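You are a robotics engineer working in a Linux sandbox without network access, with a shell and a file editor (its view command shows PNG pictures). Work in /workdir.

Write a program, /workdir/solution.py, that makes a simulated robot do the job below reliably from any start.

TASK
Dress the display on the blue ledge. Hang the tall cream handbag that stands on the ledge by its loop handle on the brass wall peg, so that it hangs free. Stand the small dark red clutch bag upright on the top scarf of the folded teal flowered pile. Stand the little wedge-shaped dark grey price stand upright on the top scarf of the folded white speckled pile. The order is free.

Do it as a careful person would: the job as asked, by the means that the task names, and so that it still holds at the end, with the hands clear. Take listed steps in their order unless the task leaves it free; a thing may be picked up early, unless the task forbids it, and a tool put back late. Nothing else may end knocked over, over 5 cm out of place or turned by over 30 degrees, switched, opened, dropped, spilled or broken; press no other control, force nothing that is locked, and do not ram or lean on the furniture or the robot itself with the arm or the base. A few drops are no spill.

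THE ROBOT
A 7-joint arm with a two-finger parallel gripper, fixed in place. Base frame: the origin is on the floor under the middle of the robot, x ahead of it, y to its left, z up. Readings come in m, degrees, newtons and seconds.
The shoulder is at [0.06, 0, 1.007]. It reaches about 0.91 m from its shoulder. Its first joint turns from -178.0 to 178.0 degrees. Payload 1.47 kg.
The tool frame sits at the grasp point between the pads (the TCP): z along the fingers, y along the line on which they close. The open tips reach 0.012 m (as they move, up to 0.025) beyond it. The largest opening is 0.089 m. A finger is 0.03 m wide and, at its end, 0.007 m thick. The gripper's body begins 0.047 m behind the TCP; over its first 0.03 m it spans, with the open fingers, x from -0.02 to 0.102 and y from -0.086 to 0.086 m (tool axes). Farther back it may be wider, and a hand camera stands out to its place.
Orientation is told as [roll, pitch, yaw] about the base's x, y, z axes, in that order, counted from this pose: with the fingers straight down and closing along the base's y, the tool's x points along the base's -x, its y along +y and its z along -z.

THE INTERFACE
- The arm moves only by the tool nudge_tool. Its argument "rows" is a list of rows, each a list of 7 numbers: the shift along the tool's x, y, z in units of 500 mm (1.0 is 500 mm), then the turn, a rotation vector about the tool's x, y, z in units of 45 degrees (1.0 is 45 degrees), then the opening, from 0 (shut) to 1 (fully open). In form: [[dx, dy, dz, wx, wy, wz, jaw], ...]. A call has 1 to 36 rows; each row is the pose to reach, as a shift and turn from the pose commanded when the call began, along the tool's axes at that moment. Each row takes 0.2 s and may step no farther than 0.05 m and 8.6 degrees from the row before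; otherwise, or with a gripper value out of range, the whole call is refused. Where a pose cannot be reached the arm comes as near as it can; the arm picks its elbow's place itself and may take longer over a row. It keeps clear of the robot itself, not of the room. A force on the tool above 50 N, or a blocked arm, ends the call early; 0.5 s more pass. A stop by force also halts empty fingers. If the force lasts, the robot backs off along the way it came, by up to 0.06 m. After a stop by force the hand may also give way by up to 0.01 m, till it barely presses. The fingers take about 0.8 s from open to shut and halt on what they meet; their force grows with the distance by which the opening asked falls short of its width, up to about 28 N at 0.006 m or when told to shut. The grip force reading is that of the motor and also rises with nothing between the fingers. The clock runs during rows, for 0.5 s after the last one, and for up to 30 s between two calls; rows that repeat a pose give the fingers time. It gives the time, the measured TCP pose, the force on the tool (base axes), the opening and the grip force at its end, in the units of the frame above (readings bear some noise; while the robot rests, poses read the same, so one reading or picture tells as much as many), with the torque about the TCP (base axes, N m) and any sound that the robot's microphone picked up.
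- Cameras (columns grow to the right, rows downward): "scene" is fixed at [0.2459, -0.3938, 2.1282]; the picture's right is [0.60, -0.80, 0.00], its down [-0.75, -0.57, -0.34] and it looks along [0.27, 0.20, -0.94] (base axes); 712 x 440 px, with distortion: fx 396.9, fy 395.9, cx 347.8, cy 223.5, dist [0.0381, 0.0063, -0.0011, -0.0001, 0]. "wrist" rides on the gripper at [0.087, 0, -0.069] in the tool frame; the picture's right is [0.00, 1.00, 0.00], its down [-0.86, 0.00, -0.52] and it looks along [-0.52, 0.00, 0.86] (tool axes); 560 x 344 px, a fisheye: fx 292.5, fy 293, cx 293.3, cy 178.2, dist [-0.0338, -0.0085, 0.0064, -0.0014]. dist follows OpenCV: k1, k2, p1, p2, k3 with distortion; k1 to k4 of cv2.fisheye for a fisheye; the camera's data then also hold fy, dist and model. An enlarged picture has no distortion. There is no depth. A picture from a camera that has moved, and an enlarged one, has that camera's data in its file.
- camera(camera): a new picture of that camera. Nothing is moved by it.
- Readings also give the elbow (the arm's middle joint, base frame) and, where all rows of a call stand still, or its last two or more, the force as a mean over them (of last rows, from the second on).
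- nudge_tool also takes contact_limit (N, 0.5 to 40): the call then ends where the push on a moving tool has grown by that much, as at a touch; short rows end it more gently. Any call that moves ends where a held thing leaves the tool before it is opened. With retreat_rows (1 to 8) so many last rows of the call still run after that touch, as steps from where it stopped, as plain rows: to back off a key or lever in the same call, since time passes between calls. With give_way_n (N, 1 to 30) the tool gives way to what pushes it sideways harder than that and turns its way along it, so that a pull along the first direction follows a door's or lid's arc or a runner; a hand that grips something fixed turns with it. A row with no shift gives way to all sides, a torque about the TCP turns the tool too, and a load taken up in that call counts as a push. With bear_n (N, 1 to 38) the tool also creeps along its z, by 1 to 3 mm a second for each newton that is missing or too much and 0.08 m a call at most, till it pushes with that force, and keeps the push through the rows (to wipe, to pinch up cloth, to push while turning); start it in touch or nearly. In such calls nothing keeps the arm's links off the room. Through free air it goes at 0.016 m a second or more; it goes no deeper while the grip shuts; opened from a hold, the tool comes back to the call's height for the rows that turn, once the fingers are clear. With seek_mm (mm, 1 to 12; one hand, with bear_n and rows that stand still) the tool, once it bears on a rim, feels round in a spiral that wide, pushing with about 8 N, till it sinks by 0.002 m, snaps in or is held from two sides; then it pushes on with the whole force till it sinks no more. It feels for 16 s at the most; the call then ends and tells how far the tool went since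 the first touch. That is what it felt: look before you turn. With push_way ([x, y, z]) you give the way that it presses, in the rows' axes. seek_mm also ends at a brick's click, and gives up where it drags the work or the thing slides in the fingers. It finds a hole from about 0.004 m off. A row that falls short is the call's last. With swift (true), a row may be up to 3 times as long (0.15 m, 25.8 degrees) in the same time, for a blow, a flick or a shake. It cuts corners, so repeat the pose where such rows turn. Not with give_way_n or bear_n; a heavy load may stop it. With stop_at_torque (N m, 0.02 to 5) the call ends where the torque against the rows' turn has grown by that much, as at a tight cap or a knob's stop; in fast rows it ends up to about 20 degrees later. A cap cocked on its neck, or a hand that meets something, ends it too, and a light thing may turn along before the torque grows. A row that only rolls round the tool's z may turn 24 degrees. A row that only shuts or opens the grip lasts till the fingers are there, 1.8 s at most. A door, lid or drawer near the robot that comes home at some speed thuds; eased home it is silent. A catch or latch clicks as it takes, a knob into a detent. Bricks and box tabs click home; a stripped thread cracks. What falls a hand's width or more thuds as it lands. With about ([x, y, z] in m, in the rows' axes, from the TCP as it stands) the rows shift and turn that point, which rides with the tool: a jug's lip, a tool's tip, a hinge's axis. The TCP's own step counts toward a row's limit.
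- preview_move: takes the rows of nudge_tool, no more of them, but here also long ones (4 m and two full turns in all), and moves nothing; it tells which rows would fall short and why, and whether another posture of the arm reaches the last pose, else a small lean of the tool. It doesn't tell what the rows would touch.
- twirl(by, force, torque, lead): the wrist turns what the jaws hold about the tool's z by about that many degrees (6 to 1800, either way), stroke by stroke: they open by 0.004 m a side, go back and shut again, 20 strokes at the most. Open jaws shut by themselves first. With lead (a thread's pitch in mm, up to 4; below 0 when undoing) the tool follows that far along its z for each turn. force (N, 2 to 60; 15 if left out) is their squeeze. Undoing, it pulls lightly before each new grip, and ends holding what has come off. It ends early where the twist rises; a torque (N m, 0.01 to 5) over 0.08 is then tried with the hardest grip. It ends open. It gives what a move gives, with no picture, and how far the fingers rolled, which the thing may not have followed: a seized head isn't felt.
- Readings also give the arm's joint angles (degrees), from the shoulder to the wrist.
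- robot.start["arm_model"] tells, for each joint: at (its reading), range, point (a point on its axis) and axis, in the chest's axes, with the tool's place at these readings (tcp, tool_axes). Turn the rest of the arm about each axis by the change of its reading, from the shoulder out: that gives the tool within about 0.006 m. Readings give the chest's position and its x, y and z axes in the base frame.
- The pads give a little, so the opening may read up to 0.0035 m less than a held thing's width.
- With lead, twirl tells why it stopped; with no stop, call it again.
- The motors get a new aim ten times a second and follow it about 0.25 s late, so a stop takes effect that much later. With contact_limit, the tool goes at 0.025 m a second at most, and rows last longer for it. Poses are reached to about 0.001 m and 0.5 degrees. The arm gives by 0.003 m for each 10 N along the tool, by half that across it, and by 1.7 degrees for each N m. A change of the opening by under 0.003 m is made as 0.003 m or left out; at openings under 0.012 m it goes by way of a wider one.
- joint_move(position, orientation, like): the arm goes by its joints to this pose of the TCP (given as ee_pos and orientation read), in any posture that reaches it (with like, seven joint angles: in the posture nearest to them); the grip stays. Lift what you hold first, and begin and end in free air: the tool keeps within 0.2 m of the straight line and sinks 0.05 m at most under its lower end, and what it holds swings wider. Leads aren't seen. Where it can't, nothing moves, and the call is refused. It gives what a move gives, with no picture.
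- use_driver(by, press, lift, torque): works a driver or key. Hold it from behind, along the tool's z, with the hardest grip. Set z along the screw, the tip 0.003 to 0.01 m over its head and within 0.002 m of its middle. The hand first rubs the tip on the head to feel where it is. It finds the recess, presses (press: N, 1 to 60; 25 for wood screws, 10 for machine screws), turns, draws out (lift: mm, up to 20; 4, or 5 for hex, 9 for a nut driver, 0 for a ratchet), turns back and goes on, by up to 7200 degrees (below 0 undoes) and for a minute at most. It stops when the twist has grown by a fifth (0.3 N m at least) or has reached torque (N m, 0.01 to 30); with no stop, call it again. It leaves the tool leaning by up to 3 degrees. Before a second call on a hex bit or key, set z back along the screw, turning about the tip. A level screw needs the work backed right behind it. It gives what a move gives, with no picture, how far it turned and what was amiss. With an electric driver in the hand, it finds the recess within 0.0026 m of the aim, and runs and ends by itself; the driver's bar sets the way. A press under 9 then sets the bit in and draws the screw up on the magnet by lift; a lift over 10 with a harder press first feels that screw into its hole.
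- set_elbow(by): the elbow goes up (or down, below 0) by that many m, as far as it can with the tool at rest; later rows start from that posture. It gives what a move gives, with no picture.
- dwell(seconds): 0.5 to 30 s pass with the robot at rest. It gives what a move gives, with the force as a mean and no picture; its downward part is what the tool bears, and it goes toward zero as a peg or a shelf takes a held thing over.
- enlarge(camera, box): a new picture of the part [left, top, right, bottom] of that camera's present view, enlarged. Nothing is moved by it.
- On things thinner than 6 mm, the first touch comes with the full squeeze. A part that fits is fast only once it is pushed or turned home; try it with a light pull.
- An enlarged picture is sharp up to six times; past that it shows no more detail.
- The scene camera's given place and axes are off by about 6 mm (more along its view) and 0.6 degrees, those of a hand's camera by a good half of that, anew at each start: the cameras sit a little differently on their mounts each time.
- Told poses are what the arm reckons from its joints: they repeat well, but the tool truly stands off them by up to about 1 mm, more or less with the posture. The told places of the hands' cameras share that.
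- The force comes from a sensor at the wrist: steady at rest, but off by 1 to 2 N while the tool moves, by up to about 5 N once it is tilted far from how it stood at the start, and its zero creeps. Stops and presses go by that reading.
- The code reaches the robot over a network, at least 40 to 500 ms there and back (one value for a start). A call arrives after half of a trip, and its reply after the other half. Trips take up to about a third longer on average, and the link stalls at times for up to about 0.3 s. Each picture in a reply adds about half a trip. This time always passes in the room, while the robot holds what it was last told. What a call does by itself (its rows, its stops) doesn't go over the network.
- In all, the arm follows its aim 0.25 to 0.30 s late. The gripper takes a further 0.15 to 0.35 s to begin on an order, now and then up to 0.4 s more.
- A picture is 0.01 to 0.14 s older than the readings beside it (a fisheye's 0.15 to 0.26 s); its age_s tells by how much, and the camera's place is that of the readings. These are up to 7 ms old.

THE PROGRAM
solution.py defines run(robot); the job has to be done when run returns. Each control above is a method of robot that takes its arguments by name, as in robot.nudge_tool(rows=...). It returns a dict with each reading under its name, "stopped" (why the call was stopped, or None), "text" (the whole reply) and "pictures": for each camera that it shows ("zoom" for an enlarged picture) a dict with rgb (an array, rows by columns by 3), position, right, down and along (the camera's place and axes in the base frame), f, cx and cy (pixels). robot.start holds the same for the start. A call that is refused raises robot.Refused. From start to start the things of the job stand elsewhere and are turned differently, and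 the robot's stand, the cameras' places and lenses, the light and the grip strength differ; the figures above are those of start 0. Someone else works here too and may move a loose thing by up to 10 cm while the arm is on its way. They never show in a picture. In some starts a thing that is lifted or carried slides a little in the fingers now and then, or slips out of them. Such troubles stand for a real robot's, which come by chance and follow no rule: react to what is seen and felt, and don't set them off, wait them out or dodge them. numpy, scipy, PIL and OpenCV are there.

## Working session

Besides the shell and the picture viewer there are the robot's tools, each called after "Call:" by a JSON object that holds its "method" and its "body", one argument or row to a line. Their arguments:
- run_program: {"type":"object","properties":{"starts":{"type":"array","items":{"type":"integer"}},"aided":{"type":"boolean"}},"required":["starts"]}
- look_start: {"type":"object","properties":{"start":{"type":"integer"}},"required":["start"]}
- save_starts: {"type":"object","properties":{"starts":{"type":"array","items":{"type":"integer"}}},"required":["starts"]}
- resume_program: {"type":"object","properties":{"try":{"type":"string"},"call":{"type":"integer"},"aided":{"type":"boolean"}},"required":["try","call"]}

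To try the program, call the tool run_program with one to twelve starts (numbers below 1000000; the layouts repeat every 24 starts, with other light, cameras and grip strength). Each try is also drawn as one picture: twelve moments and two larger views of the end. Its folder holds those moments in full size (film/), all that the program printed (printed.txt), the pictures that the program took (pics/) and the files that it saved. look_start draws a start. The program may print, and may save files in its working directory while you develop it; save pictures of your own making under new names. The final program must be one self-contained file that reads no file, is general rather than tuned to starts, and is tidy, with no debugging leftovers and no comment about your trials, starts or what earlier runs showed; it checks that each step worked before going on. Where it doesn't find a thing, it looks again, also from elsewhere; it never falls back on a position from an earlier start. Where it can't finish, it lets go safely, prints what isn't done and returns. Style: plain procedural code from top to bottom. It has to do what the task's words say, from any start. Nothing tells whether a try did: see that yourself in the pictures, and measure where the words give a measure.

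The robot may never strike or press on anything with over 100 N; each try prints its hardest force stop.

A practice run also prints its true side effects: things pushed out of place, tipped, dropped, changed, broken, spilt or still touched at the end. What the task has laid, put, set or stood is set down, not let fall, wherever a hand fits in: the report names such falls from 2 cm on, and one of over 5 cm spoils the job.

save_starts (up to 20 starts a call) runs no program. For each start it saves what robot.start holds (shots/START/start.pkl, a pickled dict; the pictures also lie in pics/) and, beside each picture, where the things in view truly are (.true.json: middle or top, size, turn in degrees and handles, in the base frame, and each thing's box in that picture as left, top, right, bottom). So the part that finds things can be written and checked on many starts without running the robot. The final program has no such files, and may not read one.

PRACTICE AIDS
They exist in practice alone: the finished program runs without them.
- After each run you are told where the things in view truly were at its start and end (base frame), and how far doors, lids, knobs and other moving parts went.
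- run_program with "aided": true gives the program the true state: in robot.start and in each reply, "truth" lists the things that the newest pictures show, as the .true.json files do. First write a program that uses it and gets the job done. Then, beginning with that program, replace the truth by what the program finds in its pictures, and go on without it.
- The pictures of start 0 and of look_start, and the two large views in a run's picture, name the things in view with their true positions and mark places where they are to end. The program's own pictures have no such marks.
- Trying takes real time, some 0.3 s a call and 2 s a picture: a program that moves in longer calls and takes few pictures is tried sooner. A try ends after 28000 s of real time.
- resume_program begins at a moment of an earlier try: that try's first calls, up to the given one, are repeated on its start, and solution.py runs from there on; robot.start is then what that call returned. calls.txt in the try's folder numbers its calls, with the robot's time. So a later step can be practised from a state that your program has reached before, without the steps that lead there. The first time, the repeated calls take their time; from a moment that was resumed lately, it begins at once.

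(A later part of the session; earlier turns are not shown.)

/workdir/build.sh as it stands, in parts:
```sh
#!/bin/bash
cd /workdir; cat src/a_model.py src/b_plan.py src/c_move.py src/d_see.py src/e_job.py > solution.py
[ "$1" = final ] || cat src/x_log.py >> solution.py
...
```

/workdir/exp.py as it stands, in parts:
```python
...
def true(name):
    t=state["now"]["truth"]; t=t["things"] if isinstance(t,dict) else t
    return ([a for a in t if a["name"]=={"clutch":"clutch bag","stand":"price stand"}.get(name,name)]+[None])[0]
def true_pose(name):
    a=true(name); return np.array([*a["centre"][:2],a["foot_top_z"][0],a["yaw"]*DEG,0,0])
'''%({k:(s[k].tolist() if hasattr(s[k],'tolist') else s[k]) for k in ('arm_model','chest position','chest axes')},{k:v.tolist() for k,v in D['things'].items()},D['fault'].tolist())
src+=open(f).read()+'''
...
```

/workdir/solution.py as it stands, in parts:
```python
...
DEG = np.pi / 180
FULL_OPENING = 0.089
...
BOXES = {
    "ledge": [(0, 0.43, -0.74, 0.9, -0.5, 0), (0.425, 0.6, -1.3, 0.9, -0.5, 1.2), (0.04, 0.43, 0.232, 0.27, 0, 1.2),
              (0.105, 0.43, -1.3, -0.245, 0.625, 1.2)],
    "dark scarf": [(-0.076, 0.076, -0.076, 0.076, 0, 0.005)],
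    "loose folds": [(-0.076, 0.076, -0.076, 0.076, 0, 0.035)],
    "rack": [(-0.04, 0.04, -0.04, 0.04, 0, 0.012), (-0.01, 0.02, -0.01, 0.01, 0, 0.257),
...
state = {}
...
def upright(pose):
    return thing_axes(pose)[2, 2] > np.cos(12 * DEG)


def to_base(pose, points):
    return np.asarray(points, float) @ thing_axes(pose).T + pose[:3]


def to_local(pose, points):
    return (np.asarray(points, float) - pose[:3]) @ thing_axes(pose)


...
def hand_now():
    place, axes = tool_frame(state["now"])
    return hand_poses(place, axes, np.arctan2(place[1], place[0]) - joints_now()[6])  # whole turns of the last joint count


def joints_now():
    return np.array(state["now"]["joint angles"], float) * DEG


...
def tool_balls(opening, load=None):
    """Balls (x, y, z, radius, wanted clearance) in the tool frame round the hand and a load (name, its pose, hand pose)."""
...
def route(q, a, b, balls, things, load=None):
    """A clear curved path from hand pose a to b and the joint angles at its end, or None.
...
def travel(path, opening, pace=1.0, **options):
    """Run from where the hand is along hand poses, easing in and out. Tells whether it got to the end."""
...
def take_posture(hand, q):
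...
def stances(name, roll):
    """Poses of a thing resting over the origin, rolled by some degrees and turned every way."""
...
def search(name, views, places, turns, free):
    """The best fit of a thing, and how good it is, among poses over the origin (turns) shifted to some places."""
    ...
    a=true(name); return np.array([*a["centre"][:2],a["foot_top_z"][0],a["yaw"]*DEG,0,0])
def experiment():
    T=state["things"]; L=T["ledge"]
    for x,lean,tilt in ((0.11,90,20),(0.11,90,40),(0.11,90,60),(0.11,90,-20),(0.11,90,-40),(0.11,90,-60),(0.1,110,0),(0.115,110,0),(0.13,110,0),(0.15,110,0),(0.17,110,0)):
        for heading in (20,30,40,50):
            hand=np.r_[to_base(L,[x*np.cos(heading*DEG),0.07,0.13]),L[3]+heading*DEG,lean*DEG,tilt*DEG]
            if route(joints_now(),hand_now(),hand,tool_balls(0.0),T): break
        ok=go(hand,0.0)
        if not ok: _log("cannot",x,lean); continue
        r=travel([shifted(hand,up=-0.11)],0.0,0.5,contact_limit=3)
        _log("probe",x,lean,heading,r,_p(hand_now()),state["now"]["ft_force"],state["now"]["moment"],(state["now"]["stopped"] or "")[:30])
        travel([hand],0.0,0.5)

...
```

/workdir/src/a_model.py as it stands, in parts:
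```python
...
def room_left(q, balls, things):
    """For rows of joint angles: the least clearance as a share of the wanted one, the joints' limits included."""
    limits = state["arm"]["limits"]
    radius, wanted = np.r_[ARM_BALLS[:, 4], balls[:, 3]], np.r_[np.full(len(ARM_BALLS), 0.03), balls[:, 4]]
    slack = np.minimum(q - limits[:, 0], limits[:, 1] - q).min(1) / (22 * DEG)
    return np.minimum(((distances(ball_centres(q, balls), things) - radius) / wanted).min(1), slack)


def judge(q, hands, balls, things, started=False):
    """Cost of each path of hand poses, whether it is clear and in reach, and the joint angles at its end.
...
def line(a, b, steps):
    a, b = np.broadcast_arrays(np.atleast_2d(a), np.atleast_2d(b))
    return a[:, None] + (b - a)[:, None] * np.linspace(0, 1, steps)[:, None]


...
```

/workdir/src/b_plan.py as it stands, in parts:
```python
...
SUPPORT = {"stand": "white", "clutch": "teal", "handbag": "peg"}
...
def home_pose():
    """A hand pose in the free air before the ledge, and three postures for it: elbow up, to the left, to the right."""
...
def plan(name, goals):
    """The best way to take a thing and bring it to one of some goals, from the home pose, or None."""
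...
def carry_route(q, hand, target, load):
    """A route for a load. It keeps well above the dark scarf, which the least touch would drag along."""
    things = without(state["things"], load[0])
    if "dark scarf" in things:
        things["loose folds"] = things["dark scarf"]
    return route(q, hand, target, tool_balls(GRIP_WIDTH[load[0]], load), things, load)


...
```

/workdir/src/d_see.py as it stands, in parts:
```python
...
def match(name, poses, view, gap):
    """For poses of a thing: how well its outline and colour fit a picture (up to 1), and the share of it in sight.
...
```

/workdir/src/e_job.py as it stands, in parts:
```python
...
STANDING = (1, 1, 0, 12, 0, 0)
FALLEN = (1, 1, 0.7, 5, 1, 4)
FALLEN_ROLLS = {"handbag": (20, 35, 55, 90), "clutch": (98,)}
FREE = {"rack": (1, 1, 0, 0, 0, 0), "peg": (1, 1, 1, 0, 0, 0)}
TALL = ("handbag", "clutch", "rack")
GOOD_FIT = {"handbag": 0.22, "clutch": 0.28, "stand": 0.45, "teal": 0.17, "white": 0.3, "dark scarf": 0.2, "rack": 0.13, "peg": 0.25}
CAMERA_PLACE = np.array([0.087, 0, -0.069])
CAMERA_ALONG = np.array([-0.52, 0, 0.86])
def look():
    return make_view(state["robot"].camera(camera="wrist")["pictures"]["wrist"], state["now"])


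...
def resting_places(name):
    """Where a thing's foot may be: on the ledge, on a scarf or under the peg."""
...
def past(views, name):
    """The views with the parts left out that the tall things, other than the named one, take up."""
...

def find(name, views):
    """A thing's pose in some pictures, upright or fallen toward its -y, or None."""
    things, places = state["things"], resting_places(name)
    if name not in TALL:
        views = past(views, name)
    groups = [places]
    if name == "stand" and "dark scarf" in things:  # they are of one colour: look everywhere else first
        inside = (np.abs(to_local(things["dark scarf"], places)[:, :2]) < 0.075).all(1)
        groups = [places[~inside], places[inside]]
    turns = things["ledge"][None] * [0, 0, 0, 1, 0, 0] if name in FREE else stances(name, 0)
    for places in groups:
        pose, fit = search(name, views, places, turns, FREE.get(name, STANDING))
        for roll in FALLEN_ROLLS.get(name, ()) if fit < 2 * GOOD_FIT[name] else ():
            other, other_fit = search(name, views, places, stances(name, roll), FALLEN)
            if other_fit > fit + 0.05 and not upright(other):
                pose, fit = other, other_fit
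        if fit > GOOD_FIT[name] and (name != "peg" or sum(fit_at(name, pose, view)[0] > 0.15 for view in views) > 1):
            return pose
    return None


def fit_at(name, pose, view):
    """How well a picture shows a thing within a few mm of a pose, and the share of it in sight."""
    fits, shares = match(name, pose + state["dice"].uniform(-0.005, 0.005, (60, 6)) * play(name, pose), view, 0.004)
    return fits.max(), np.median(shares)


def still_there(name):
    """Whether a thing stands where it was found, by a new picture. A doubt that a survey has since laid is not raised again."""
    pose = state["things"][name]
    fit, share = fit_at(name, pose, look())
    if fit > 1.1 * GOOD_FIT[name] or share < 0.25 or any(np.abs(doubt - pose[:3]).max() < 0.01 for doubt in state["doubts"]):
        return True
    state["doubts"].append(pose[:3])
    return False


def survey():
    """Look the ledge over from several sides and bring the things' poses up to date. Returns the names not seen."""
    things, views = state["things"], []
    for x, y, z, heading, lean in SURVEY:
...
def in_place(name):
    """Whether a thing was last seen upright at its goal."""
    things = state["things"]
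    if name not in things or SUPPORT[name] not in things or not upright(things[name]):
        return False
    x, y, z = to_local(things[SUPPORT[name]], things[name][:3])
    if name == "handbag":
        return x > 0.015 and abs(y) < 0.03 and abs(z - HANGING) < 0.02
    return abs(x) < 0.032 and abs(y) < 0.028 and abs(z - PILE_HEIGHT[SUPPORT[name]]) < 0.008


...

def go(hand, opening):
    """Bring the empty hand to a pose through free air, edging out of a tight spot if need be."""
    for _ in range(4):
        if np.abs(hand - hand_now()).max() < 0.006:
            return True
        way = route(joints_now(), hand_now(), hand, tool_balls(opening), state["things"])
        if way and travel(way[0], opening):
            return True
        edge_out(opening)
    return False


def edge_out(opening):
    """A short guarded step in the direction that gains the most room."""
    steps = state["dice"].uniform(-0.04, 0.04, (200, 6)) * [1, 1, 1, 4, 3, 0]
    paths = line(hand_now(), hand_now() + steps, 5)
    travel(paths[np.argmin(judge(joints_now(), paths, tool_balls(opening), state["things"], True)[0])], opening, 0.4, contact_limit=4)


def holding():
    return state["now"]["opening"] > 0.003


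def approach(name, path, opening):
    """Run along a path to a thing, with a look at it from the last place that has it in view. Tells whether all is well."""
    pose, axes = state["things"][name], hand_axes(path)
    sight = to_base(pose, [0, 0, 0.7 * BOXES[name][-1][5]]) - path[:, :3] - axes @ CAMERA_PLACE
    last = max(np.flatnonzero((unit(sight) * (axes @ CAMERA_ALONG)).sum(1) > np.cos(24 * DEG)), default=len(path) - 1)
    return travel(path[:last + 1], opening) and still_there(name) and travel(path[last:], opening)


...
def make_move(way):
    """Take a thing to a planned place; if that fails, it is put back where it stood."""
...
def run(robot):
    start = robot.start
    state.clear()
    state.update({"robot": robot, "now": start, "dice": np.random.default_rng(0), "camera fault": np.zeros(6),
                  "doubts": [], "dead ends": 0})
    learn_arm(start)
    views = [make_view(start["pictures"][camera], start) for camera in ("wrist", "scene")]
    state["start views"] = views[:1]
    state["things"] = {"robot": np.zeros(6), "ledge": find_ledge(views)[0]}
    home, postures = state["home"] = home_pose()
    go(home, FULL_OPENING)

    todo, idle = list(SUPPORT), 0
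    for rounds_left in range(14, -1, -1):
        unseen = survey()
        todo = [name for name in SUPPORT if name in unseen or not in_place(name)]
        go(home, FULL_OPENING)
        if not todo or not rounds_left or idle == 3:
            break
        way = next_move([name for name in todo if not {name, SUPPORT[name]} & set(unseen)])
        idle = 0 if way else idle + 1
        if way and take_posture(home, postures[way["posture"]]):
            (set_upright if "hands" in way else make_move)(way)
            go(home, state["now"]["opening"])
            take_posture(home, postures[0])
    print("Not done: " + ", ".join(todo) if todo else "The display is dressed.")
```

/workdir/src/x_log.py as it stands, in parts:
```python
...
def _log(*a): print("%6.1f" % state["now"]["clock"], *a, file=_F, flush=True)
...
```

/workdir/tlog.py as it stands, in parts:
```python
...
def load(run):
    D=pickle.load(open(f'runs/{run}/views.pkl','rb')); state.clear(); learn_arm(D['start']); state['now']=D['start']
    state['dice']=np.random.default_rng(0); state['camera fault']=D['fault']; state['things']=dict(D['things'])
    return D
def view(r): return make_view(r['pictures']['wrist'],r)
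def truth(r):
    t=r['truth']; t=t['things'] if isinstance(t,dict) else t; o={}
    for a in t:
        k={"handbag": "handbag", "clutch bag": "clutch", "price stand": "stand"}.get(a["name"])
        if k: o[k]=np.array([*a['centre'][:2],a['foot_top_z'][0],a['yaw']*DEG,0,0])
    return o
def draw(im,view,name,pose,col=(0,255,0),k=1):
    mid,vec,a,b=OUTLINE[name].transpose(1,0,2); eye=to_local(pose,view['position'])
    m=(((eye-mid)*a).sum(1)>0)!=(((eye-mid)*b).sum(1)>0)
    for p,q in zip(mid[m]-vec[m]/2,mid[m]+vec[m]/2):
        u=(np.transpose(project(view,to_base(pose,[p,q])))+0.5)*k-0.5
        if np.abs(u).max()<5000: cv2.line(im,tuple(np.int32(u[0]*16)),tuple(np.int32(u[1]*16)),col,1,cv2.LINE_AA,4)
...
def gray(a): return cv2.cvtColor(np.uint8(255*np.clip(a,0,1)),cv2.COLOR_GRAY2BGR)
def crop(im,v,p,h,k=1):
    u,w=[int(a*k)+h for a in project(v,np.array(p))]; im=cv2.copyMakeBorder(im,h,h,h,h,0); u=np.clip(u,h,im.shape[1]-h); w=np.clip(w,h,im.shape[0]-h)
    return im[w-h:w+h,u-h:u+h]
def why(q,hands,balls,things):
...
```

```bash
cd /workdir && python3 - <<'EOF'
p='src/e_job.py'
s=open(p).read()
i=s.index('def find(name, views):'); j=s.index('def fit_at(')
s=s[:i]+'''def find(name, views):
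    """A thing's pose in some pictures, upright or fallen toward its -y, or None."""
    places = resting_places(name)
    if name == "stand":
        return find_stand(views, places)
    if name not in TALL:
        views = past(views, name)
    turns = state["things"]["ledge"][None] * [0, 0, 0, 1, 0, 0] if name in FREE else stances(name, 0)
    pose, fit = search(name, views, places, turns, FREE.get(name, STANDING))
    for roll in FALLEN_ROLLS.get(name, ()) if fit < 2 * GOOD_FIT[name] else ():
        other, other_fit = search(name, views, places, stances(name, roll), FALLEN)
        if other_fit > fit + 0.05 and not upright(other):
            pose, fit = other, other_fit
    if fit > GOOD_FIT[name] and (name != "peg" or sum(fit_at(name, pose, view)[0] > 0.15 for view in views) > 1):
        return pose
    return None


def find_stand(views, places):
    """The price stand has the dark scarf's colour and can fade into the ledge, so a weak fit is checked from close by."""
    things, turns = state["things"], stances("stand", 0)
    on_scarf = np.zeros(len(places), bool)
    if "dark scarf" in things:
        on_scarf = (np.abs(to_local(things["dark scarf"], places)[:, :2]) < 0.075).all(1)
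    for group in [group for group in (places[~on_scarf], places[on_scarf]) if len(group)]:
        pose, fit = search("stand", past(views, "stand"), group, turns, STANDING)
        close = look_closely(pose) if fit < SURE_FIT else []
        if close:
            views += close
            near = places[np.linalg.norm(places - pose[:3], axis=1) < 0.12]
            pose, fit = search("stand", past(close, "stand"), near, turns, STANDING)
        if fit > SURE_FIT:
            return pose
    return None


def look_closely(pose):
    """Up to two pictures of a place from close by."""
    views, way_out = [], np.arctan2(pose[1], pose[0])
    for turn, lean, height in ((-35, 30, 0.1), (35, 30, 0.1), (-20, 45, 0.14), (20, 45, 0.14), (0, 40, 0.2), (-50, 50, 0.2)):
        hand = np.array([*pose[:2], pose[2] + height, way_out + turn * DEG, lean * DEG, 0])
        way = len(views) < 2 and route(joints_now(), hand_now(), hand, tool_balls(FULL_OPENING), state["things"])
        if way and travel(way[0], FULL_OPENING):
            views.append(look())
    return views


'''+s[j:]
s=s.replace('''CAMERA_PLACE =''','''SURE_FIT = 0.58
CAMERA_PLACE =''')
s=s.replace('return x > 0.015 and abs(y) < 0.03','return x > -0.005 and abs(y) < 0.03')
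open(p,'w').write(s)
EOF
cat > ex/scarf1.py <<'EOF'
def experiment():
    T=state["things"]; L=T["ledge"]; home,postures=state["home"]
    for off,heading in (((0.02,0.02),-20),((-0.02,-0.03),-50),((0.0,0.06),15)):
        survey(); go(home,FULL_OPENING)
        state["robot"].camera(camera="scene")
        goal=np.array([[*to_base(T["dark scarf"],[*off,0.004]),L[3]+heading*DEG,0]])
        way=plan("stand",goal)
        if way and take_posture(home,postures[way["posture"]]):
            make_move(way); go(home,state["now"]["opening"]); take_posture(home,postures[0])
    survey()
EOF
sed -i 's/things\["loose folds"\] = things\["dark scarf"\]/things["loose folds"] = things["dark scarf"]/' src/b_plan.py
python3 exp.py 020_start89 ex/scarf1.py; python3 - <<'EOF'
s=open('/workdir/solution.py').read()
s=s.replace('def experiment():\n','def experiment():\n    BOXES["loose folds"]=[(-0.076,0.076,-0.076,0.076,0,0.01)]\n    del state["things"]["stand"], state["things"]["clutch"], state["things"]["handbag"]; state["things"].update({k:np.array(v) for k,v in _T0.items()})\n')
import pickle
D=pickle.load(open('/workdir/runs/020_start89/views.pkl','rb'))
s+='\n_T0=%r\n'%{k:D['views'][6]['things'][k].tolist() for k in ('handbag','clutch')}
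open('/workdir/solution.py','w').write(s)
EOF
head -16 runs/020_start89/calls.txt | tail -4
```

```text
13 27.9 s nudge_tool
14 28.1 s camera
15 42.4 s nudge_tool
16 44.5 s joint_move
```

Call:
{"method": "resume_program", "body": {
  "try": "020_start89",
  "call": 15,
  "aided": true
}}

```text
start 89: the program ran to its end; ended at 290 s after 100 calls; force stops 0; side effects: none; picture: runs/023_start89/film.png
truly, at the start (base frame, m): handbag middle [0.612, 0.135, 1.048], turned -71.0 degrees; brass scarf peg top [0.76, 0.05, 1.28], turned 0.0 degrees; price stand middle [0.793, -0.211, 0.886], turned -120.0 degrees; folded scarf middle [0.53, -0.605, 0.885], turned -2.0 degrees; clutch bag middle [0.544, -0.068, 0.92], turned 151.0 degrees; folded scarf middle [0.511, -0.46, 0.905], turned 4.0 degrees
truly, at the end (base frame, m): handbag middle [0.612, 0.135, 1.048], turned -71.0 degrees; brass scarf peg top [0.76, 0.05, 1.28], turned 0.0 degrees; price stand middle [0.512, -0.254, 0.89], turned -131.0 degrees; folded scarf middle [0.53, -0.605, 0.885], turned -2.0 degrees; clutch bag middle [0.544, -0.068, 0.92], turned 151.0 degrees; folded scarf middle [0.511, -0.46, 0.905], turned 4.0 degrees; silk scarf middle [0.541, -0.238, 0.873], its own corners [[0.596, -0.317, 0.87], [0.598, -0.316, 0.87], [0.599, -0.308, 0.871], [0.595, -0.307, 0.872]], 29% lying open; silk scarf middle [0.598, -0.389, 1.039], its own corners [[0.545, -0.408, 0.956], [0.645, -0.406, 0.954], [0.651, -0.371, 0.958], [0.551, -0.372, 0.957]], 14% lying open; scarf stand middle [0.632, -0.39, 0.998], turned 0.0 degrees; folded scarf middle [0.518, -0.46, 0.895], turned -3.0 degrees; folded scarf middle [0.514, -0.46, 0.885], turned -2.0 degrees; folded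 scarf middle [0.512, -0.46, 0.875], turned -3.0 degrees; folded scarf middle [0.53, -0.605, 0.875], turned 0.0 degrees
```

```bash
cd /workdir && grep -v "nudge\|tag_sh\|search [hc]" runs/023_start89/log.txt | cut -c1-150 | head -70
```

```text
  45.1       TRUE handbag [0.187, 0.09, 0.178] -71 0
  45.1       TRUE stand [0.369, -0.255, 0.016] -120 0
  45.1       TRUE clutch [0.119, -0.113, 0.05] 151 0
  61.1 search stand (0.369 -0.253 0.000|61 0 0) 0.43 
  61.1 route NONE (-0.041 -0.048 0.459|13 48 0) (0.369 -0.253 0.100|-50 30 0) 
  61.1 route NONE (-0.041 -0.048 0.459|13 48 0) (0.369 -0.253 0.100|20 30 0) 
  77.0 search stand (0.367 -0.254 0.000|59 0 0) 0.71 
  77.0 survey unseen [] stand(0.369 -0.254 0.000|60 0 0) clutch(0.119 -0.112 0.000|152 0 0) handbag(0.187 0.093 0.000|113 0 0) peg(0.253 0.007 0.411|0
  83.6 plan stand None 
 103.1 search stand (0.365 -0.253 0.000|60 0 0) 0.42 
 116.2 route NONE (0.364 -0.256 0.101|-50 30 -0) (0.365 -0.253 0.100|20 30 0) 
 119.0 search stand (0.370 -0.257 0.000|60 0 0) 0.71 
 119.0 survey unseen [] stand(0.369 -0.255 0.000|60 0 0) clutch(0.118 -0.112 0.000|151 0 0) handbag(0.186 0.092 0.000|113 0 0) peg(0.253 0.007 0.411|0
 126.0 plan stand (0.086 -0.300 0.004|40 0 0) posture 0 turn -99 lean 40 up 0.02 heading -50 cost 1.7 
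 136.5 fit_at stand 0.83 share 1.00 
 141.2 fit_at stand 0.86 share 0.84 
 143.6 pick_up stand True (0.369 -0.255 0.000|60 0 0) op 0.0697 
 144.8       TRUE stand [0.369, -0.255, 0.039] -120 0
 150.3       TRUE stand [0.087, -0.3, 0.041] -131 0
 150.3 carry True op 0.0697 
 152.3       TRUE stand [0.087, -0.301, 0.019] -131 0
 152.3 lower True 
 153.9       TRUE stand [0.088, -0.299, 0.02] -131 4
 156.3 make_move end 
 183.0 search stand (0.032 -0.618 0.000|89 0 0) 0.29 
 202.6 search stand (0.088 -0.624 0.020|-8 0 0) 0.46 
 202.6 search stand (0.133 -0.296 0.004|81 0 0) 0.44 
 212.9 search stand (0.087 -0.303 0.004|45 0 0) 0.49 
 212.9 survey unseen ['stand'] stand(0.087 -0.301 0.003|40 -0 -0) clutch(0.119 -0.112 0.000|152 0 0) handbag(0.187 0.093 0.000|113 0 0) peg(0.253 0.00
 212.9 route NONE (0.133 -0.297 0.103|11 30 -0) (-0.066 -0.187 0.437|-25 30 0) 
 215.9 edge_out (0.118 -0.295 0.085|12 27 -0) 
 215.9 route NONE (0.118 -0.295 0.085|12 27 -0) (-0.066 -0.187 0.437|-25 30 0) 
 217.8 edge_out (0.106 -0.297 0.093|12 27 -0) 
 217.8 route NONE (0.106 -0.297 0.093|12 27 -0) (-0.066 -0.187 0.437|-25 30 0) 
 219.9 edge_out (0.098 -0.315 0.083|12 27 -0) 
 219.9 route NONE (0.098 -0.315 0.083|12 27 -0) (-0.066 -0.187 0.437|-25 30 0) 
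 222.4 edge_out (0.112 -0.288 0.075|16 28 -0) 
 222.4 plan stand (0.120 -0.214 0.004|105 0 0) posture 0 turn -90 lean 20 up 0.07 heading 15 cost 0.5 
 230.7 fit_at stand 0.44 share 1.00 
 230.7 pick_up stand False (0.087 -0.301 0.003|40 -0 -0) op 0.0835 
 230.7 make_move end 
 259.5 search stand (0.033 -0.626 0.000|84 0 0) 0.28 
 277.8 search stand (0.088 -0.623 0.020|-7 0 0) 0.48 
 277.8 search stand (0.133 -0.295 0.004|83 0 0) 0.50 
 289.4 search stand (0.086 -0.303 0.004|48 0 0) 0.51 
 289.4 survey unseen ['stand'] stand(0.087 -0.301 0.003|40 -0 -0) clutch(0.119 -0.112 0.000|152 0 0) handbag(0.187 0.093 0.000|113 0 0) peg(0.253 0.00
```

```bash
cd /workdir && cat > t1.py <<'EOF'
from tlog import *
D=load('023_start89'); T=state['things']; V=D['views']
print([round(r['clock']) for r in V])
ims=[]
for r in [r for r in V if 203<r['clock']<232]:
    v=view(r); tr=truth(r)['stand']; im=v['rgb'][...,::-1].copy(); draw(im,v,'stand',tr)
    print(r['clock'],r['joint angles'],match('stand',tr[None],v,0.003))
    ims.append(np.vstack([crop(a,v,tr[:3],130) for a in (v['rgb'][...,::-1].copy(),im,gray(v['maps']['stand'][...,0]))]))
cv2.imwrite('v/a.png',np.hstack(ims))
r=[r for r in V if 203<r['clock']<214][-1]; state['now']=r; state['home']=home_pose(); T.update(r['things'])
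print(state['arm']['limits'].T/DEG)
print(why(joints_now(),line(hand_now(),state['home'][0],20)[0],tool_balls(FULL_OPENING),T))
EOF
OMP_NUM_THREADS=1 python3 t1.py; sed -n 40,50p tlog.py
```

```text
[45, 49, 52, 56, 59, 61, 74, 77, 87, 91, 94, 97, 100, 103, 116, 119, 136, 141, 164, 168, 170, 176, 180, 183, 199, 203, 209, 213, 231, 240, 244, 246, 251, 256, 260, 274, 278, 285, 289]
209.0 [-49.1, 2.6, 26.9, 121.8, -33.0, 35.7, 60.2] (array([0.52]), array([0.809]))
212.9 [-53.4, 3.3, 21.6, 120.8, 31.8, 37.2, -64.8] (array([0.423]), array([1.]))
230.7 [-30.0, -4.3, 3.2, 125.8, -11.5, 40.8, 31.0] (array([0.401]), array([1.]))
[[-175. -116. -175.   23. -175.  -70. -175.]
 [ 175.  118.  175.  160.  175.  160.  175.]]
(['robot0 -0.37@19 arm'], 'miss 0.0007', [-62, -41, 15, 103, 21, 89, -18])
            state['arm']['limits']=lim
        BOXES[n]=full
    return out,'miss %.4f'%miss.max(),np.round(Q[-1]/DEG).astype(int).tolist()
def diag(name,n=4):
    h,Q=home_pose(); things=state['things']; pose=things[name]; ch=grasp_choices(name); others=without(things,name)
    G=np.array([grasp_pose(name,pose,*c[:3]) for c in ch]); B=np.array([shifted(g,-c[3],c[4]) for g,c in zip(G,ch)])
    q=follow(Q[0],line(h,B,16))[0][:,-1]; balls=tool_balls(APPROACH_OPENING[name])
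    cost,clear,qe=judge(q,line(B,G,5),balls,others)
    for i in np.argsort(cost)[:n]:
        print(' pick',np.round(ch[i,:2]/DEG),ch[i,2],ch[i,4],'%.2f'%cost[i],*why(q[i],line(B[i],G[i],5)[0],balls,others))
    i=np.argmin(cost)
```

View /workdir/v/a.png

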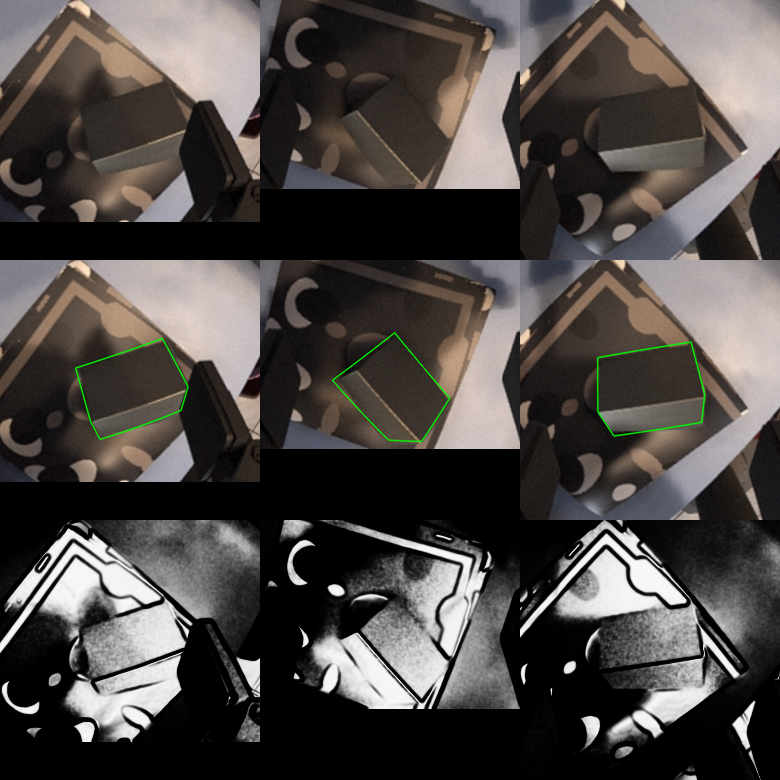

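```bash
cd /workdir && python3 - <<'EOF'
p='src/e_job.py'
s=open(p).read()
i=s.index('def go(hand, opening):'); j=s.index('def holding():')
s=s[:i]+'''def go(hand, opening):
    """Bring the empty hand to a pose through free air. Tells whether it got there."""
    way = route(joints_now(), hand_now(), hand, tool_balls(opening), state["things"])
    return bool(way) and travel(way[0], opening)


def go_home(opening):
    """Back to the home pose with the elbow up. Where the elbow has wandered, the last part goes by the joints."""
    (home, postures), balls = state["home"], tool_balls(opening)
    for _ in range(5):
        if np.abs(joints_now() - postures[0]).max() < 4 * DEG:
            return
        for share in (1, 0.8, 0.6, 0.4):
            way = route(joints_now(), hand_now(), home + (share - 1) * (home - hand_now()), balls, state["things"])
            if way and (share == 1 or room_left(line(way[1], postures[0], 12)[0], balls, state["things"]).min() > 0.6):
                if travel(way[0], opening):
                    return take_posture(home, postures[0])
                break
        edge_out(opening)


def edge_out(opening):
    """A short guarded step that gains room and leads toward the home pose."""
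    paths = line(hand_now(), hand_now() + state["dice"].uniform(-0.04, 0.04, (200, 6)) * [1, 1, 1, 4, 3, 0], 5)
    costs = judge(joints_now(), paths, tool_balls(opening), state["things"], True)[0]
    costs += 3 * np.linalg.norm(paths[:, -1, :3] - state["home"][0][:3], axis=1)
    travel(paths[np.argmin(costs)], opening, 0.4, contact_limit=4)


'''+s[j:]
i=s.index('def look_closely(pose):'); j=s.index('def fit_at(')
s=s[:i]+'''def look_closely(pose):
    """Up to three pictures of a place from close by."""
    views, way_out = [], np.arctan2(pose[1], pose[0])
    go_home(FULL_OPENING)
    for turn, lean, height in ((-35, 35, 0.11), (0, 20, 0.11), (35, 35, 0.11), (20, 45, 0.15), (-20, 45, 0.15), (0, 40, 0.2)):
        if len(views) < 3 and go(np.array([*pose[:2], pose[2] + height, way_out + turn * DEG, lean * DEG, 0]), FULL_OPENING):
            views.append(look())
    return views


'''+s[j:]
s=s.replace('''    home, postures = state["home"] = home_pose()
    go(home, FULL_OPENING)
''','''    home, postures = state["home"] = home_pose()
    go_home(FULL_OPENING)
''').replace('''        go(home, FULL_OPENING)
        if not todo''','''        go_home(FULL_OPENING)
        if not todo''').replace('''            go(home, state["now"]["opening"])
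            take_posture(home, postures[0])
''','''            go_home(state["now"]["opening"])
''')
open(p,'w').write(s)
EOF
cat > ex/scarf1.py <<'EOF'
def experiment():
    T=state["things"]; L=T["ledge"]; home,postures=state["home"]
    BOXES["loose folds"]=[(-0.076,0.076,-0.076,0.076,0,0.01)]
    go_home(FULL_OPENING)
    state["now"]=dict(state["now"],truth=state["robot"].camera(camera="scene")["truth"])
    for n in SUPPORT:
        if true(n): T[n]=true_pose(n)
    _log("FALSE"); look_closely(T["dark scarf"]); go_home(FULL_OPENING)
    rng=np.random.default_rng(int(L[0]*1e5))
    for k in range(2):
        goal=np.array([[*to_base(T["dark scarf"],[*rng.uniform(-0.055,0.055,2),0.004]),L[3]+rng.uniform(-70,30)*DEG,0] for _ in range(5)])
        way=plan("stand",goal)
        if way and take_posture(home,postures[way["posture"]]):
            globals()["still_there"]=lambda n: True
            make_move(way); go_home(state["now"]["opening"])
            _log("ON SCARF"); look_closely(T["dark scarf"]); 
            z=state["robot"].camera(camera="wrist"); state["now"]=dict(state["now"],truth=z["truth"]); T["stand"]=true_pose("stand"); T["stand"][2]=0.875
            go_home(FULL_OPENING)
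EOF
for s in 93 96 88; do grep -n "camera" runs/020_start$s/calls.txt | sed -n 6p; done; python3 exp.py 020_start93 ex/scarf1.py
```

```text
14:14 32.7 s camera
14:14 32.5 s camera
14:14 32.9 s camera
```

```bash
cd /workdir && sed -i "s/{k:v.tolist() for k,v in D\['things'\].items()}/{k:v.tolist() for k,v in (D['views'][int(sys.argv[3])] if len(sys.argv)>3 else D)['things'].items()}/" exp.py && python3 - <<'EOF'
p='/workdir/ex/scarf1.py'
s=open(p).read()
i=s.index('    state["now"]=dict(state["now"],truth=state'); j=s.index('    _log("FALSE")')
open(p,'w').write(s[:i]+s[j:])
EOF
python3 exp.py 020_start93 ex/scarf1.py 6
```

```text
(no output)
```

Call:
{"method": "resume_program", "body": {
  "try": "020_start93",
  "call": 14,
  "aided": true
}}

```text
start 93: the program ran to its end; ended at 192 s after 56 calls; force stops 0; side effects: none; picture: runs/024_start93/film.png
truly, at the start (base frame, m): handbag middle [0.6, 0.118, 1.048], turned -150.0 degrees; brass scarf peg top [0.76, 0.05, 1.28], turned 0.0 degrees; price stand middle [0.72, -0.21, 0.886], turned 65.0 degrees; folded scarf middle [0.53, -0.605, 0.885], turned -2.0 degrees; clutch bag middle [0.526, -0.064, 0.92], turned -172.0 degrees; folded scarf middle [0.511, -0.46, 0.905], turned 4.0 degrees
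truly, at the end (base frame, m): handbag middle [0.6, 0.118, 1.048], turned -150.0 degrees; brass scarf peg top [0.76, 0.05, 1.28], turned 0.0 degrees; price stand middle [0.533, -0.245, 0.888], turned 90.0 degrees; folded scarf middle [0.53, -0.605, 0.885], turned -2.0 degrees; clutch bag middle [0.526, -0.064, 0.92], turned -172.0 degrees; folded scarf middle [0.511, -0.46, 0.905], turned 4.0 degrees; silk scarf middle [0.598, -0.389, 1.039], its own corners [[0.545, -0.408, 0.956], [0.645, -0.406, 0.954], [0.651, -0.37, 0.958], [0.551, -0.372, 0.957]], 14% lying open
```

```bash
cd /workdir && python3 exp.py 020_start96 ex/scarf1.py 6
```

```text
(no output)
```

Call:
{"method": "resume_program", "body": {
  "try": "020_start96",
  "call": 14,
  "aided": true
}}

```text
start 96: the program ran to its end; ended at 157 s after 50 calls; force stops 0; side effects: none; picture: runs/025_start96/film.png
truly, at the start (base frame, m): handbag middle [0.5, 0.183, 1.048], turned -91.0 degrees; brass scarf peg top [0.76, 0.05, 1.28], turned 0.0 degrees; price stand middle [0.706, -0.168, 0.886], turned 66.0 degrees; folded scarf middle [0.53, -0.605, 0.885], turned -2.0 degrees; clutch bag middle [0.603, -0.046, 0.92], turned -10.0 degrees; folded scarf middle [0.511, -0.46, 0.905], turned 4.0 degrees
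truly, at the end (base frame, m): handbag middle [0.5, 0.183, 1.048], turned -91.0 degrees; brass scarf peg top [0.76, 0.05, 1.28], turned 0.0 degrees; price stand middle [0.559, -0.224, 0.888], turned 94.0 degrees; folded scarf middle [0.53, -0.605, 0.885], turned -2.0 degrees; clutch bag middle [0.603, -0.046, 0.92], turned -10.0 degrees; folded scarf middle [0.511, -0.46, 0.905], turned 4.0 degrees; silk scarf middle [0.598, -0.389, 1.039], its own corners [[0.545, -0.408, 0.956], [0.645, -0.406, 0.954], [0.651, -0.37, 0.958], [0.551, -0.372, 0.957]], 14% lying open
```

```bash
cd /workdir && python3 exp.py 020_start88 ex/scarf1.py 6
```

```text
(no output)
```

Call:
{"method": "resume_program", "body": {
  "try": "020_start88",
  "call": 14,
  "aided": true
}}

```text
start 88: the program ran to its end; ended at 197 s after 57 calls; force stops 0; side effects: none; picture: runs/026_start88/film.png
truly, at the start (base frame, m): handbag middle [0.501, -0.033, 1.048], turned 9.0 degrees; brass scarf peg top [0.76, 0.0, 1.28], turned 0.0 degrees; price stand middle [0.739, -0.265, 0.886], turned -140.0 degrees; folded scarf middle [0.53, -0.655, 0.885], turned -2.0 degrees; clutch bag middle [0.54, -0.14, 0.92], turned 0.0 degrees; folded scarf middle [0.511, -0.51, 0.905], turned 4.0 degrees
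truly, at the end (base frame, m): handbag middle [0.501, -0.033, 1.048], turned 9.0 degrees; brass scarf peg top [0.76, 0.0, 1.28], turned 0.0 degrees; price stand middle [0.527, -0.333, 0.888], turned -89.0 degrees; folded scarf middle [0.53, -0.655, 0.885], turned -2.0 degrees; clutch bag middle [0.54, -0.14, 0.92], turned 0.0 degrees; folded scarf middle [0.511, -0.51, 0.905], turned 4.0 degrees; silk scarf middle [0.527, -0.302, 0.873], its own corners [[0.597, -0.371, 0.87], [0.599, -0.37, 0.87], [0.596, -0.361, 0.871], [0.584, -0.366, 0.872]], 29% lying open; silk scarf middle [0.598, -0.439, 1.039], its own corners [[0.545, -0.458, 0.956], [0.645, -0.456, 0.954], [0.651, -0.42, 0.958], [0.551, -0.422, 0.957]], 14% lying open; scarf stand middle [0.632, -0.44, 0.998], turned 0.0 degrees; folded scarf middle [0.518, -0.51, 0.895], turned -3.0 degrees; folded scarf middle [0.514, -0.51, 0.885], turned -2.0 degrees; folded scarf middle [0.512, -0.51, 0.875], turned -3.0 degrees
```

```bash
cd /workdir && for r in runs/02[456]_*; do echo $r; grep -v "nudge\|tag_sh\|search [hc]\|carry\|make_m" $r/log.txt | cut -c1-130 | tail -n +4; done
```

```text
runs/024_start93
  38.2 FALSE
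  56.9 plan stand (0.167 -0.262 0.004|56 0 0) posture 0 turn -90 lean 20 up 0.02 heading -34 cost 0.2 
  70.5 pick_up stand True (0.298 -0.256 0.000|65 0 0) op 0.066 
  72.0       TRUE stand [0.299, -0.256, 0.038] 64 0
  75.2       TRUE stand [0.167, -0.261, 0.04] 57 0
  77.4       TRUE stand [0.167, -0.262, 0.018] 57 0
  77.4 lower True 
  87.1 ON SCARF
 106.2 plan stand (0.125 -0.271 0.004|111 0 0) posture 0 turn -90 lean 30 up 0.07 heading 21 cost 0.1 
 119.6 pick_up stand True (0.168 -0.262 0.005|56 0 0) op 0.066 
 121.0       TRUE stand [0.169, -0.262, 0.039] 56 0
 125.9       TRUE stand [0.113, -0.291, 0.018] 90 0
 131.1 route NONE (0.093 -0.294 0.163|9 30 -0) (-0.061 -0.185 0.437|-25 30 0) 
 131.1 route NONE (0.093 -0.294 0.163|9 30 -0) (-0.030 -0.207 0.382|-18 30 -0) 
 135.2 edge_out (0.059 -0.262 0.195|9 28 -0) 
 135.2 route NONE (0.059 -0.262 0.195|9 28 -0) (-0.061 -0.185 0.437|-25 30 0) 
 135.2 route NONE (0.059 -0.262 0.195|9 28 -0) (-0.037 -0.201 0.388|-18 30 -0) 
 139.3 edge_out (0.027 -0.232 0.231|16 25 0) 
 139.3 route NONE (0.027 -0.232 0.231|16 25 0) (-0.061 -0.185 0.437|-25 30 0) 
 139.3 route NONE (0.027 -0.232 0.231|16 25 0) (-0.044 -0.195 0.396|-17 29 0) 
 143.2 edge_out (0.005 -0.216 0.265|20 29 -0) 
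 143.2 route NONE (0.005 -0.216 0.265|20 29 -0) (-0.061 -0.185 0.437|-25 30 0) 
 143.2 route NONE (0.005 -0.216 0.265|20 29 -0) (-0.048 -0.191 0.403|-16 30 -0) 
 143.2 route NONE (0.005 -0.216 0.265|20 29 -0) (-0.035 -0.198 0.368|-7 30 -0) 
 143.2 route NONE (0.005 -0.216 0.265|20 29 -0) (-0.022 -0.204 0.334|2 30 -0) 
 147.6 edge_out (-0.019 -0.234 0.303|26 29 -0) 
 147.6 route NONE (-0.019 -0.234 0.303|26 29 -0) (-0.061 -0.185 0.437|-25 30 0) 
 147.6 route NONE (-0.019 -0.234 0.303|26 29 -0) (-0.053 -0.195 0.410|-15 30 -0) 
 147.6 route NONE (-0.019 -0.234 0.303|26 29 -0) (-0.045 -0.205 0.383|-5 30 -0) 
 147.6 route NONE (-0.019 -0.234 0.303|26 29 -0) (-0.036 -0.215 0.356|5 30 -0) 
 151.8 edge_out (-0.037 -0.221 0.339|27 26 -0) 
 151.8 ON SCARF
 151.8 route NONE (-0.037 -0.221 0.339|27 26 -0) (-0.061 -0.185 0.437|-25 30 0) 
 151.8 route NONE (-0.037 -0.221 0.339|27 26 -0) (-0.057 -0.192 0.417|-15 29 -0) 
 151.8 route NONE (-0.037 -0.221 0.339|27 26 -0) (-0.052 -0.200 0.398|-4 28 -0) 
 156.1 edge_out (-0.052 -0.189 0.374|26 23 0) 
 156.1 route NONE (-0.052 -0.189 0.374|26 23 0) (-0.061 -0.185 0.437|-25 30 0) 
 156.1 route NONE (-0.052 -0.189 0.374|26 23 0) (-0.059 -0.186 0.424|-15 29 0) 
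 159.9 edge_out (-0.064 -0.186 0.413|26 27 -0) 
 159.9 route NONE (-0.064 -0.186 0.413|26 27 -0) (-0.061 -0.185 0.437|-25 30 0) 
 159.9 route NONE (-0.064 -0.186 0.413|26 27 -0) (-0.062 -0.186 0.432|-15 29 -0) 
 163.1 edge_out (-0.062 -0.178 0.434|31 32 -0) 
 163.1 route NONE (-0.062 -0.178 0.434|31 32 -0) (-0.061 -0.185 0.437|-25 30 0) 
 163.1 route NONE (-0.062 -0.178 0.434|31 32 -0) (-0.061 -0.184 0.436|-14 30 -0) 
 163.1 route NONE (-0.062 -0.178 0.434|31 32 -0) (-0.062 -0.182 0.436|-3 31 -0) 
 165.9 edge_out (-0.058 -0.189 0.431|33 37 0) 
 165.9 route NONE (-0.058 -0.189 0.431|33 37 0) (-0.061 -0.185 0.437|-25 30 0) 
 165.9 route NONE (-0.058 -0.189 0.431|33 37 0) (-0.061 -0.186 0.436|-13 31 0) 
 165.9 route NONE (-0.058 -0.189 0.431|33 37 0) (-0.060 -0.187 0.434|-2 33 0) 
 165.9 route NONE (-0.058 -0.189 0.431|33 37 0) (-0.059 -0.187 0.433|10 34 0) 
 169.1 edge_out (-0.057 -0.192 0.449|31 34 0) 
 192.0 take_posture FAILED 
runs/025_start96
  40.0 FALSE
  58.9 plan stand (0.154 -0.241 0.004|66 0 0) posture 0 turn -90 lean 20 up 0.02 heading -24 cost 0.2 
  71.6 pick_up stand True (0.286 -0.207 0.000|67 0 0) op 0.066 
  72.9       TRUE stand [0.284, -0.205, 0.039] 67 0
  76.3       TRUE stand [0.151, -0.24, 0.042] 65 0
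  78.3       TRUE stand [0.151, -0.239, 0.018] 65 0
  78.3 lower True 
  88.9 ON SCARF
 107.3 plan stand (0.135 -0.263 0.004|94 0 0) posture 0 turn -90 lean 20 up 0.07 heading 4 cost 0.2 
 119.7 pick_up stand True (0.151 -0.239 0.005|66 0 0) op 0.066 
 121.1       TRUE stand [0.151, -0.239, 0.038] 66 0
 124.8       TRUE stand [0.135, -0.263, 0.038] 93 0
 126.7       TRUE stand [0.136, -0.263, 0.018] 93 0
 126.7 lower True 
 137.6 ON SCARF
runs/026_start88
  37.5 FALSE
  56.2 plan stand (0.138 -0.266 0.004|94 0 0) posture 0 turn -90 lean 20 up 0.07 heading 4 cost 0.2 
  69.7 pick_up stand True (0.319 -0.258 0.000|40 0 0) op 0.0659 
  71.0       TRUE stand [0.317, -0.258, 0.037] -140 1
  77.7       TRUE stand [0.136, -0.266, 0.041] -86 0
  79.8       TRUE stand [0.136, -0.266, 0.018] -86 0
  79.8 lower True 
  97.2 ON SCARF
 109.4 route NONE (0.114 -0.272 0.110|7 35 0) (-0.063 -0.134 0.437|-25 30 0) 
 109.4 route NONE (0.114 -0.272 0.110|7 35 0) (-0.028 -0.162 0.372|-19 31 0) 
 114.5 edge_out (0.079 -0.234 0.139|13 34 0) 
 114.5 route NONE (0.079 -0.234 0.139|13 34 0) (-0.063 -0.134 0.437|-25 30 0) 
 114.5 route NONE (0.079 -0.234 0.139|13 34 0) (-0.035 -0.154 0.377|-17 31 0) 
 118.7 edge_out (0.044 -0.202 0.174|18 37 0) 
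 118.7 route NONE (0.044 -0.202 0.174|18 37 0) (-0.063 -0.134 0.437|-25 30 0) 
 118.7 route NONE (0.044 -0.202 0.174|18 37 0) (-0.042 -0.148 0.384|-16 31 0) 
 118.7 route NONE (0.044 -0.202 0.174|18 37 0) (-0.020 -0.161 0.332|-8 33 0) 
 123.2 edge_out (0.006 -0.213 0.213|22 32 -0) 
 123.2 route NONE (0.006 -0.213 0.213|22 32 -0) (-0.063 -0.134 0.437|-25 30 0) 
 123.2 route NONE (0.006 -0.213 0.213|22 32 -0) (-0.049 -0.150 0.392|-16 30 -0) 
 123.2 route NONE (0.006 -0.213 0.213|22 32 -0) (-0.035 -0.166 0.347|-6 31 -0) 
 127.7 edge_out (-0.017 -0.175 0.252|29 38 -0) 
 127.7 route NONE (-0.017 -0.175 0.252|29 38 -0) (-0.063 -0.134 0.437|-25 30 0) 
 127.7 route NONE (-0.017 -0.175 0.252|29 38 -0) (-0.054 -0.142 0.400|-14 32 -0) 
 127.7 route NONE (-0.017 -0.175 0.252|29 38 -0) (-0.045 -0.150 0.363|-3 33 -0) 
 127.7 route NONE (-0.017 -0.175 0.252|29 38 -0) (-0.036 -0.158 0.326|7 35 -0) 
 132.2 edge_out (0.003 -0.150 0.291|36 32 0) 
 132.2 plan stand (0.103 -0.325 0.004|92 0 0) posture 0 turn 90 lean 20 up 0.07 heading 2 cost 0.2 
 147.6 pick_up stand True (0.136 -0.266 0.005|-86 0 0) op 0.0659 
 149.0       TRUE stand [0.137, -0.267, 0.039] -86 0
 151.5       TRUE stand [0.105, -0.326, 0.039] -89 0
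 153.5       TRUE stand [0.105, -0.326, 0.018] -89 0
 153.5 lower True 
 163.9 ON SCARF
 175.4 route NONE (0.113 -0.271 0.110|7 35 0) (-0.063 -0.134 0.437|-25 30 0) 
 175.4 route NONE (0.113 -0.271 0.110|7 35 0) (-0.028 -0.161 0.371|-19 31 0) 
 180.1 edge_out (0.100 -0.247 0.149|1 36 0) 
 180.1 route NONE (0.100 -0.247 0.149|1 36 0) (-0.063 -0.134 0.437|-25 30 0) 
 180.1 route NONE (0.100 -0.247 0.149|1 36 0) (-0.031 -0.157 0.379|-20 31 0) 
 184.0 edge_out (0.075 -0.227 0.186|8 39 0) 
 184.0 route NONE (0.075 -0.227 0.186|8 39 0) (-0.063 -0.134 0.437|-25 30 0) 
 184.0 route NONE (0.075 -0.227 0.186|8 39 0) (-0.036 -0.153 0.387|-18 32 0) 
 184.0 route NONE (0.075 -0.227 0.186|8 39 0) (-0.008 -0.171 0.337|-12 33 0) 
 188.5 edge_out (0.041 -0.198 0.220|17 35 0) 
 188.5 route NONE (0.041 -0.198 0.220|17 35 0) (-0.063 -0.134 0.437|-25 30 0) 
 188.5 route NONE (0.041 -0.198 0.220|17 35 0) (-0.043 -0.147 0.394|-17 31 0) 
 188.5 route NONE (0.041 -0.198 0.220|17 35 0) (-0.022 -0.160 0.350|-8 32 0) 
 193.3 edge_out (0.002 -0.159 0.259|22 30 0) 
 193.3 route NONE (0.002 -0.159 0.259|22 30 0) (-0.063 -0.134 0.437|-25 30 0) 
 193.3 route NONE (0.002 -0.159 0.259|22 30 0) (-0.050 -0.139 0.401|-16 30 0) 
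 193.3 route NONE (0.002 -0.159 0.259|22 30 0) (-0.037 -0.144 0.366|-6 30 0) 
 197.1 edge_out (-0.004 -0.176 0.292|26 35 0) 
```

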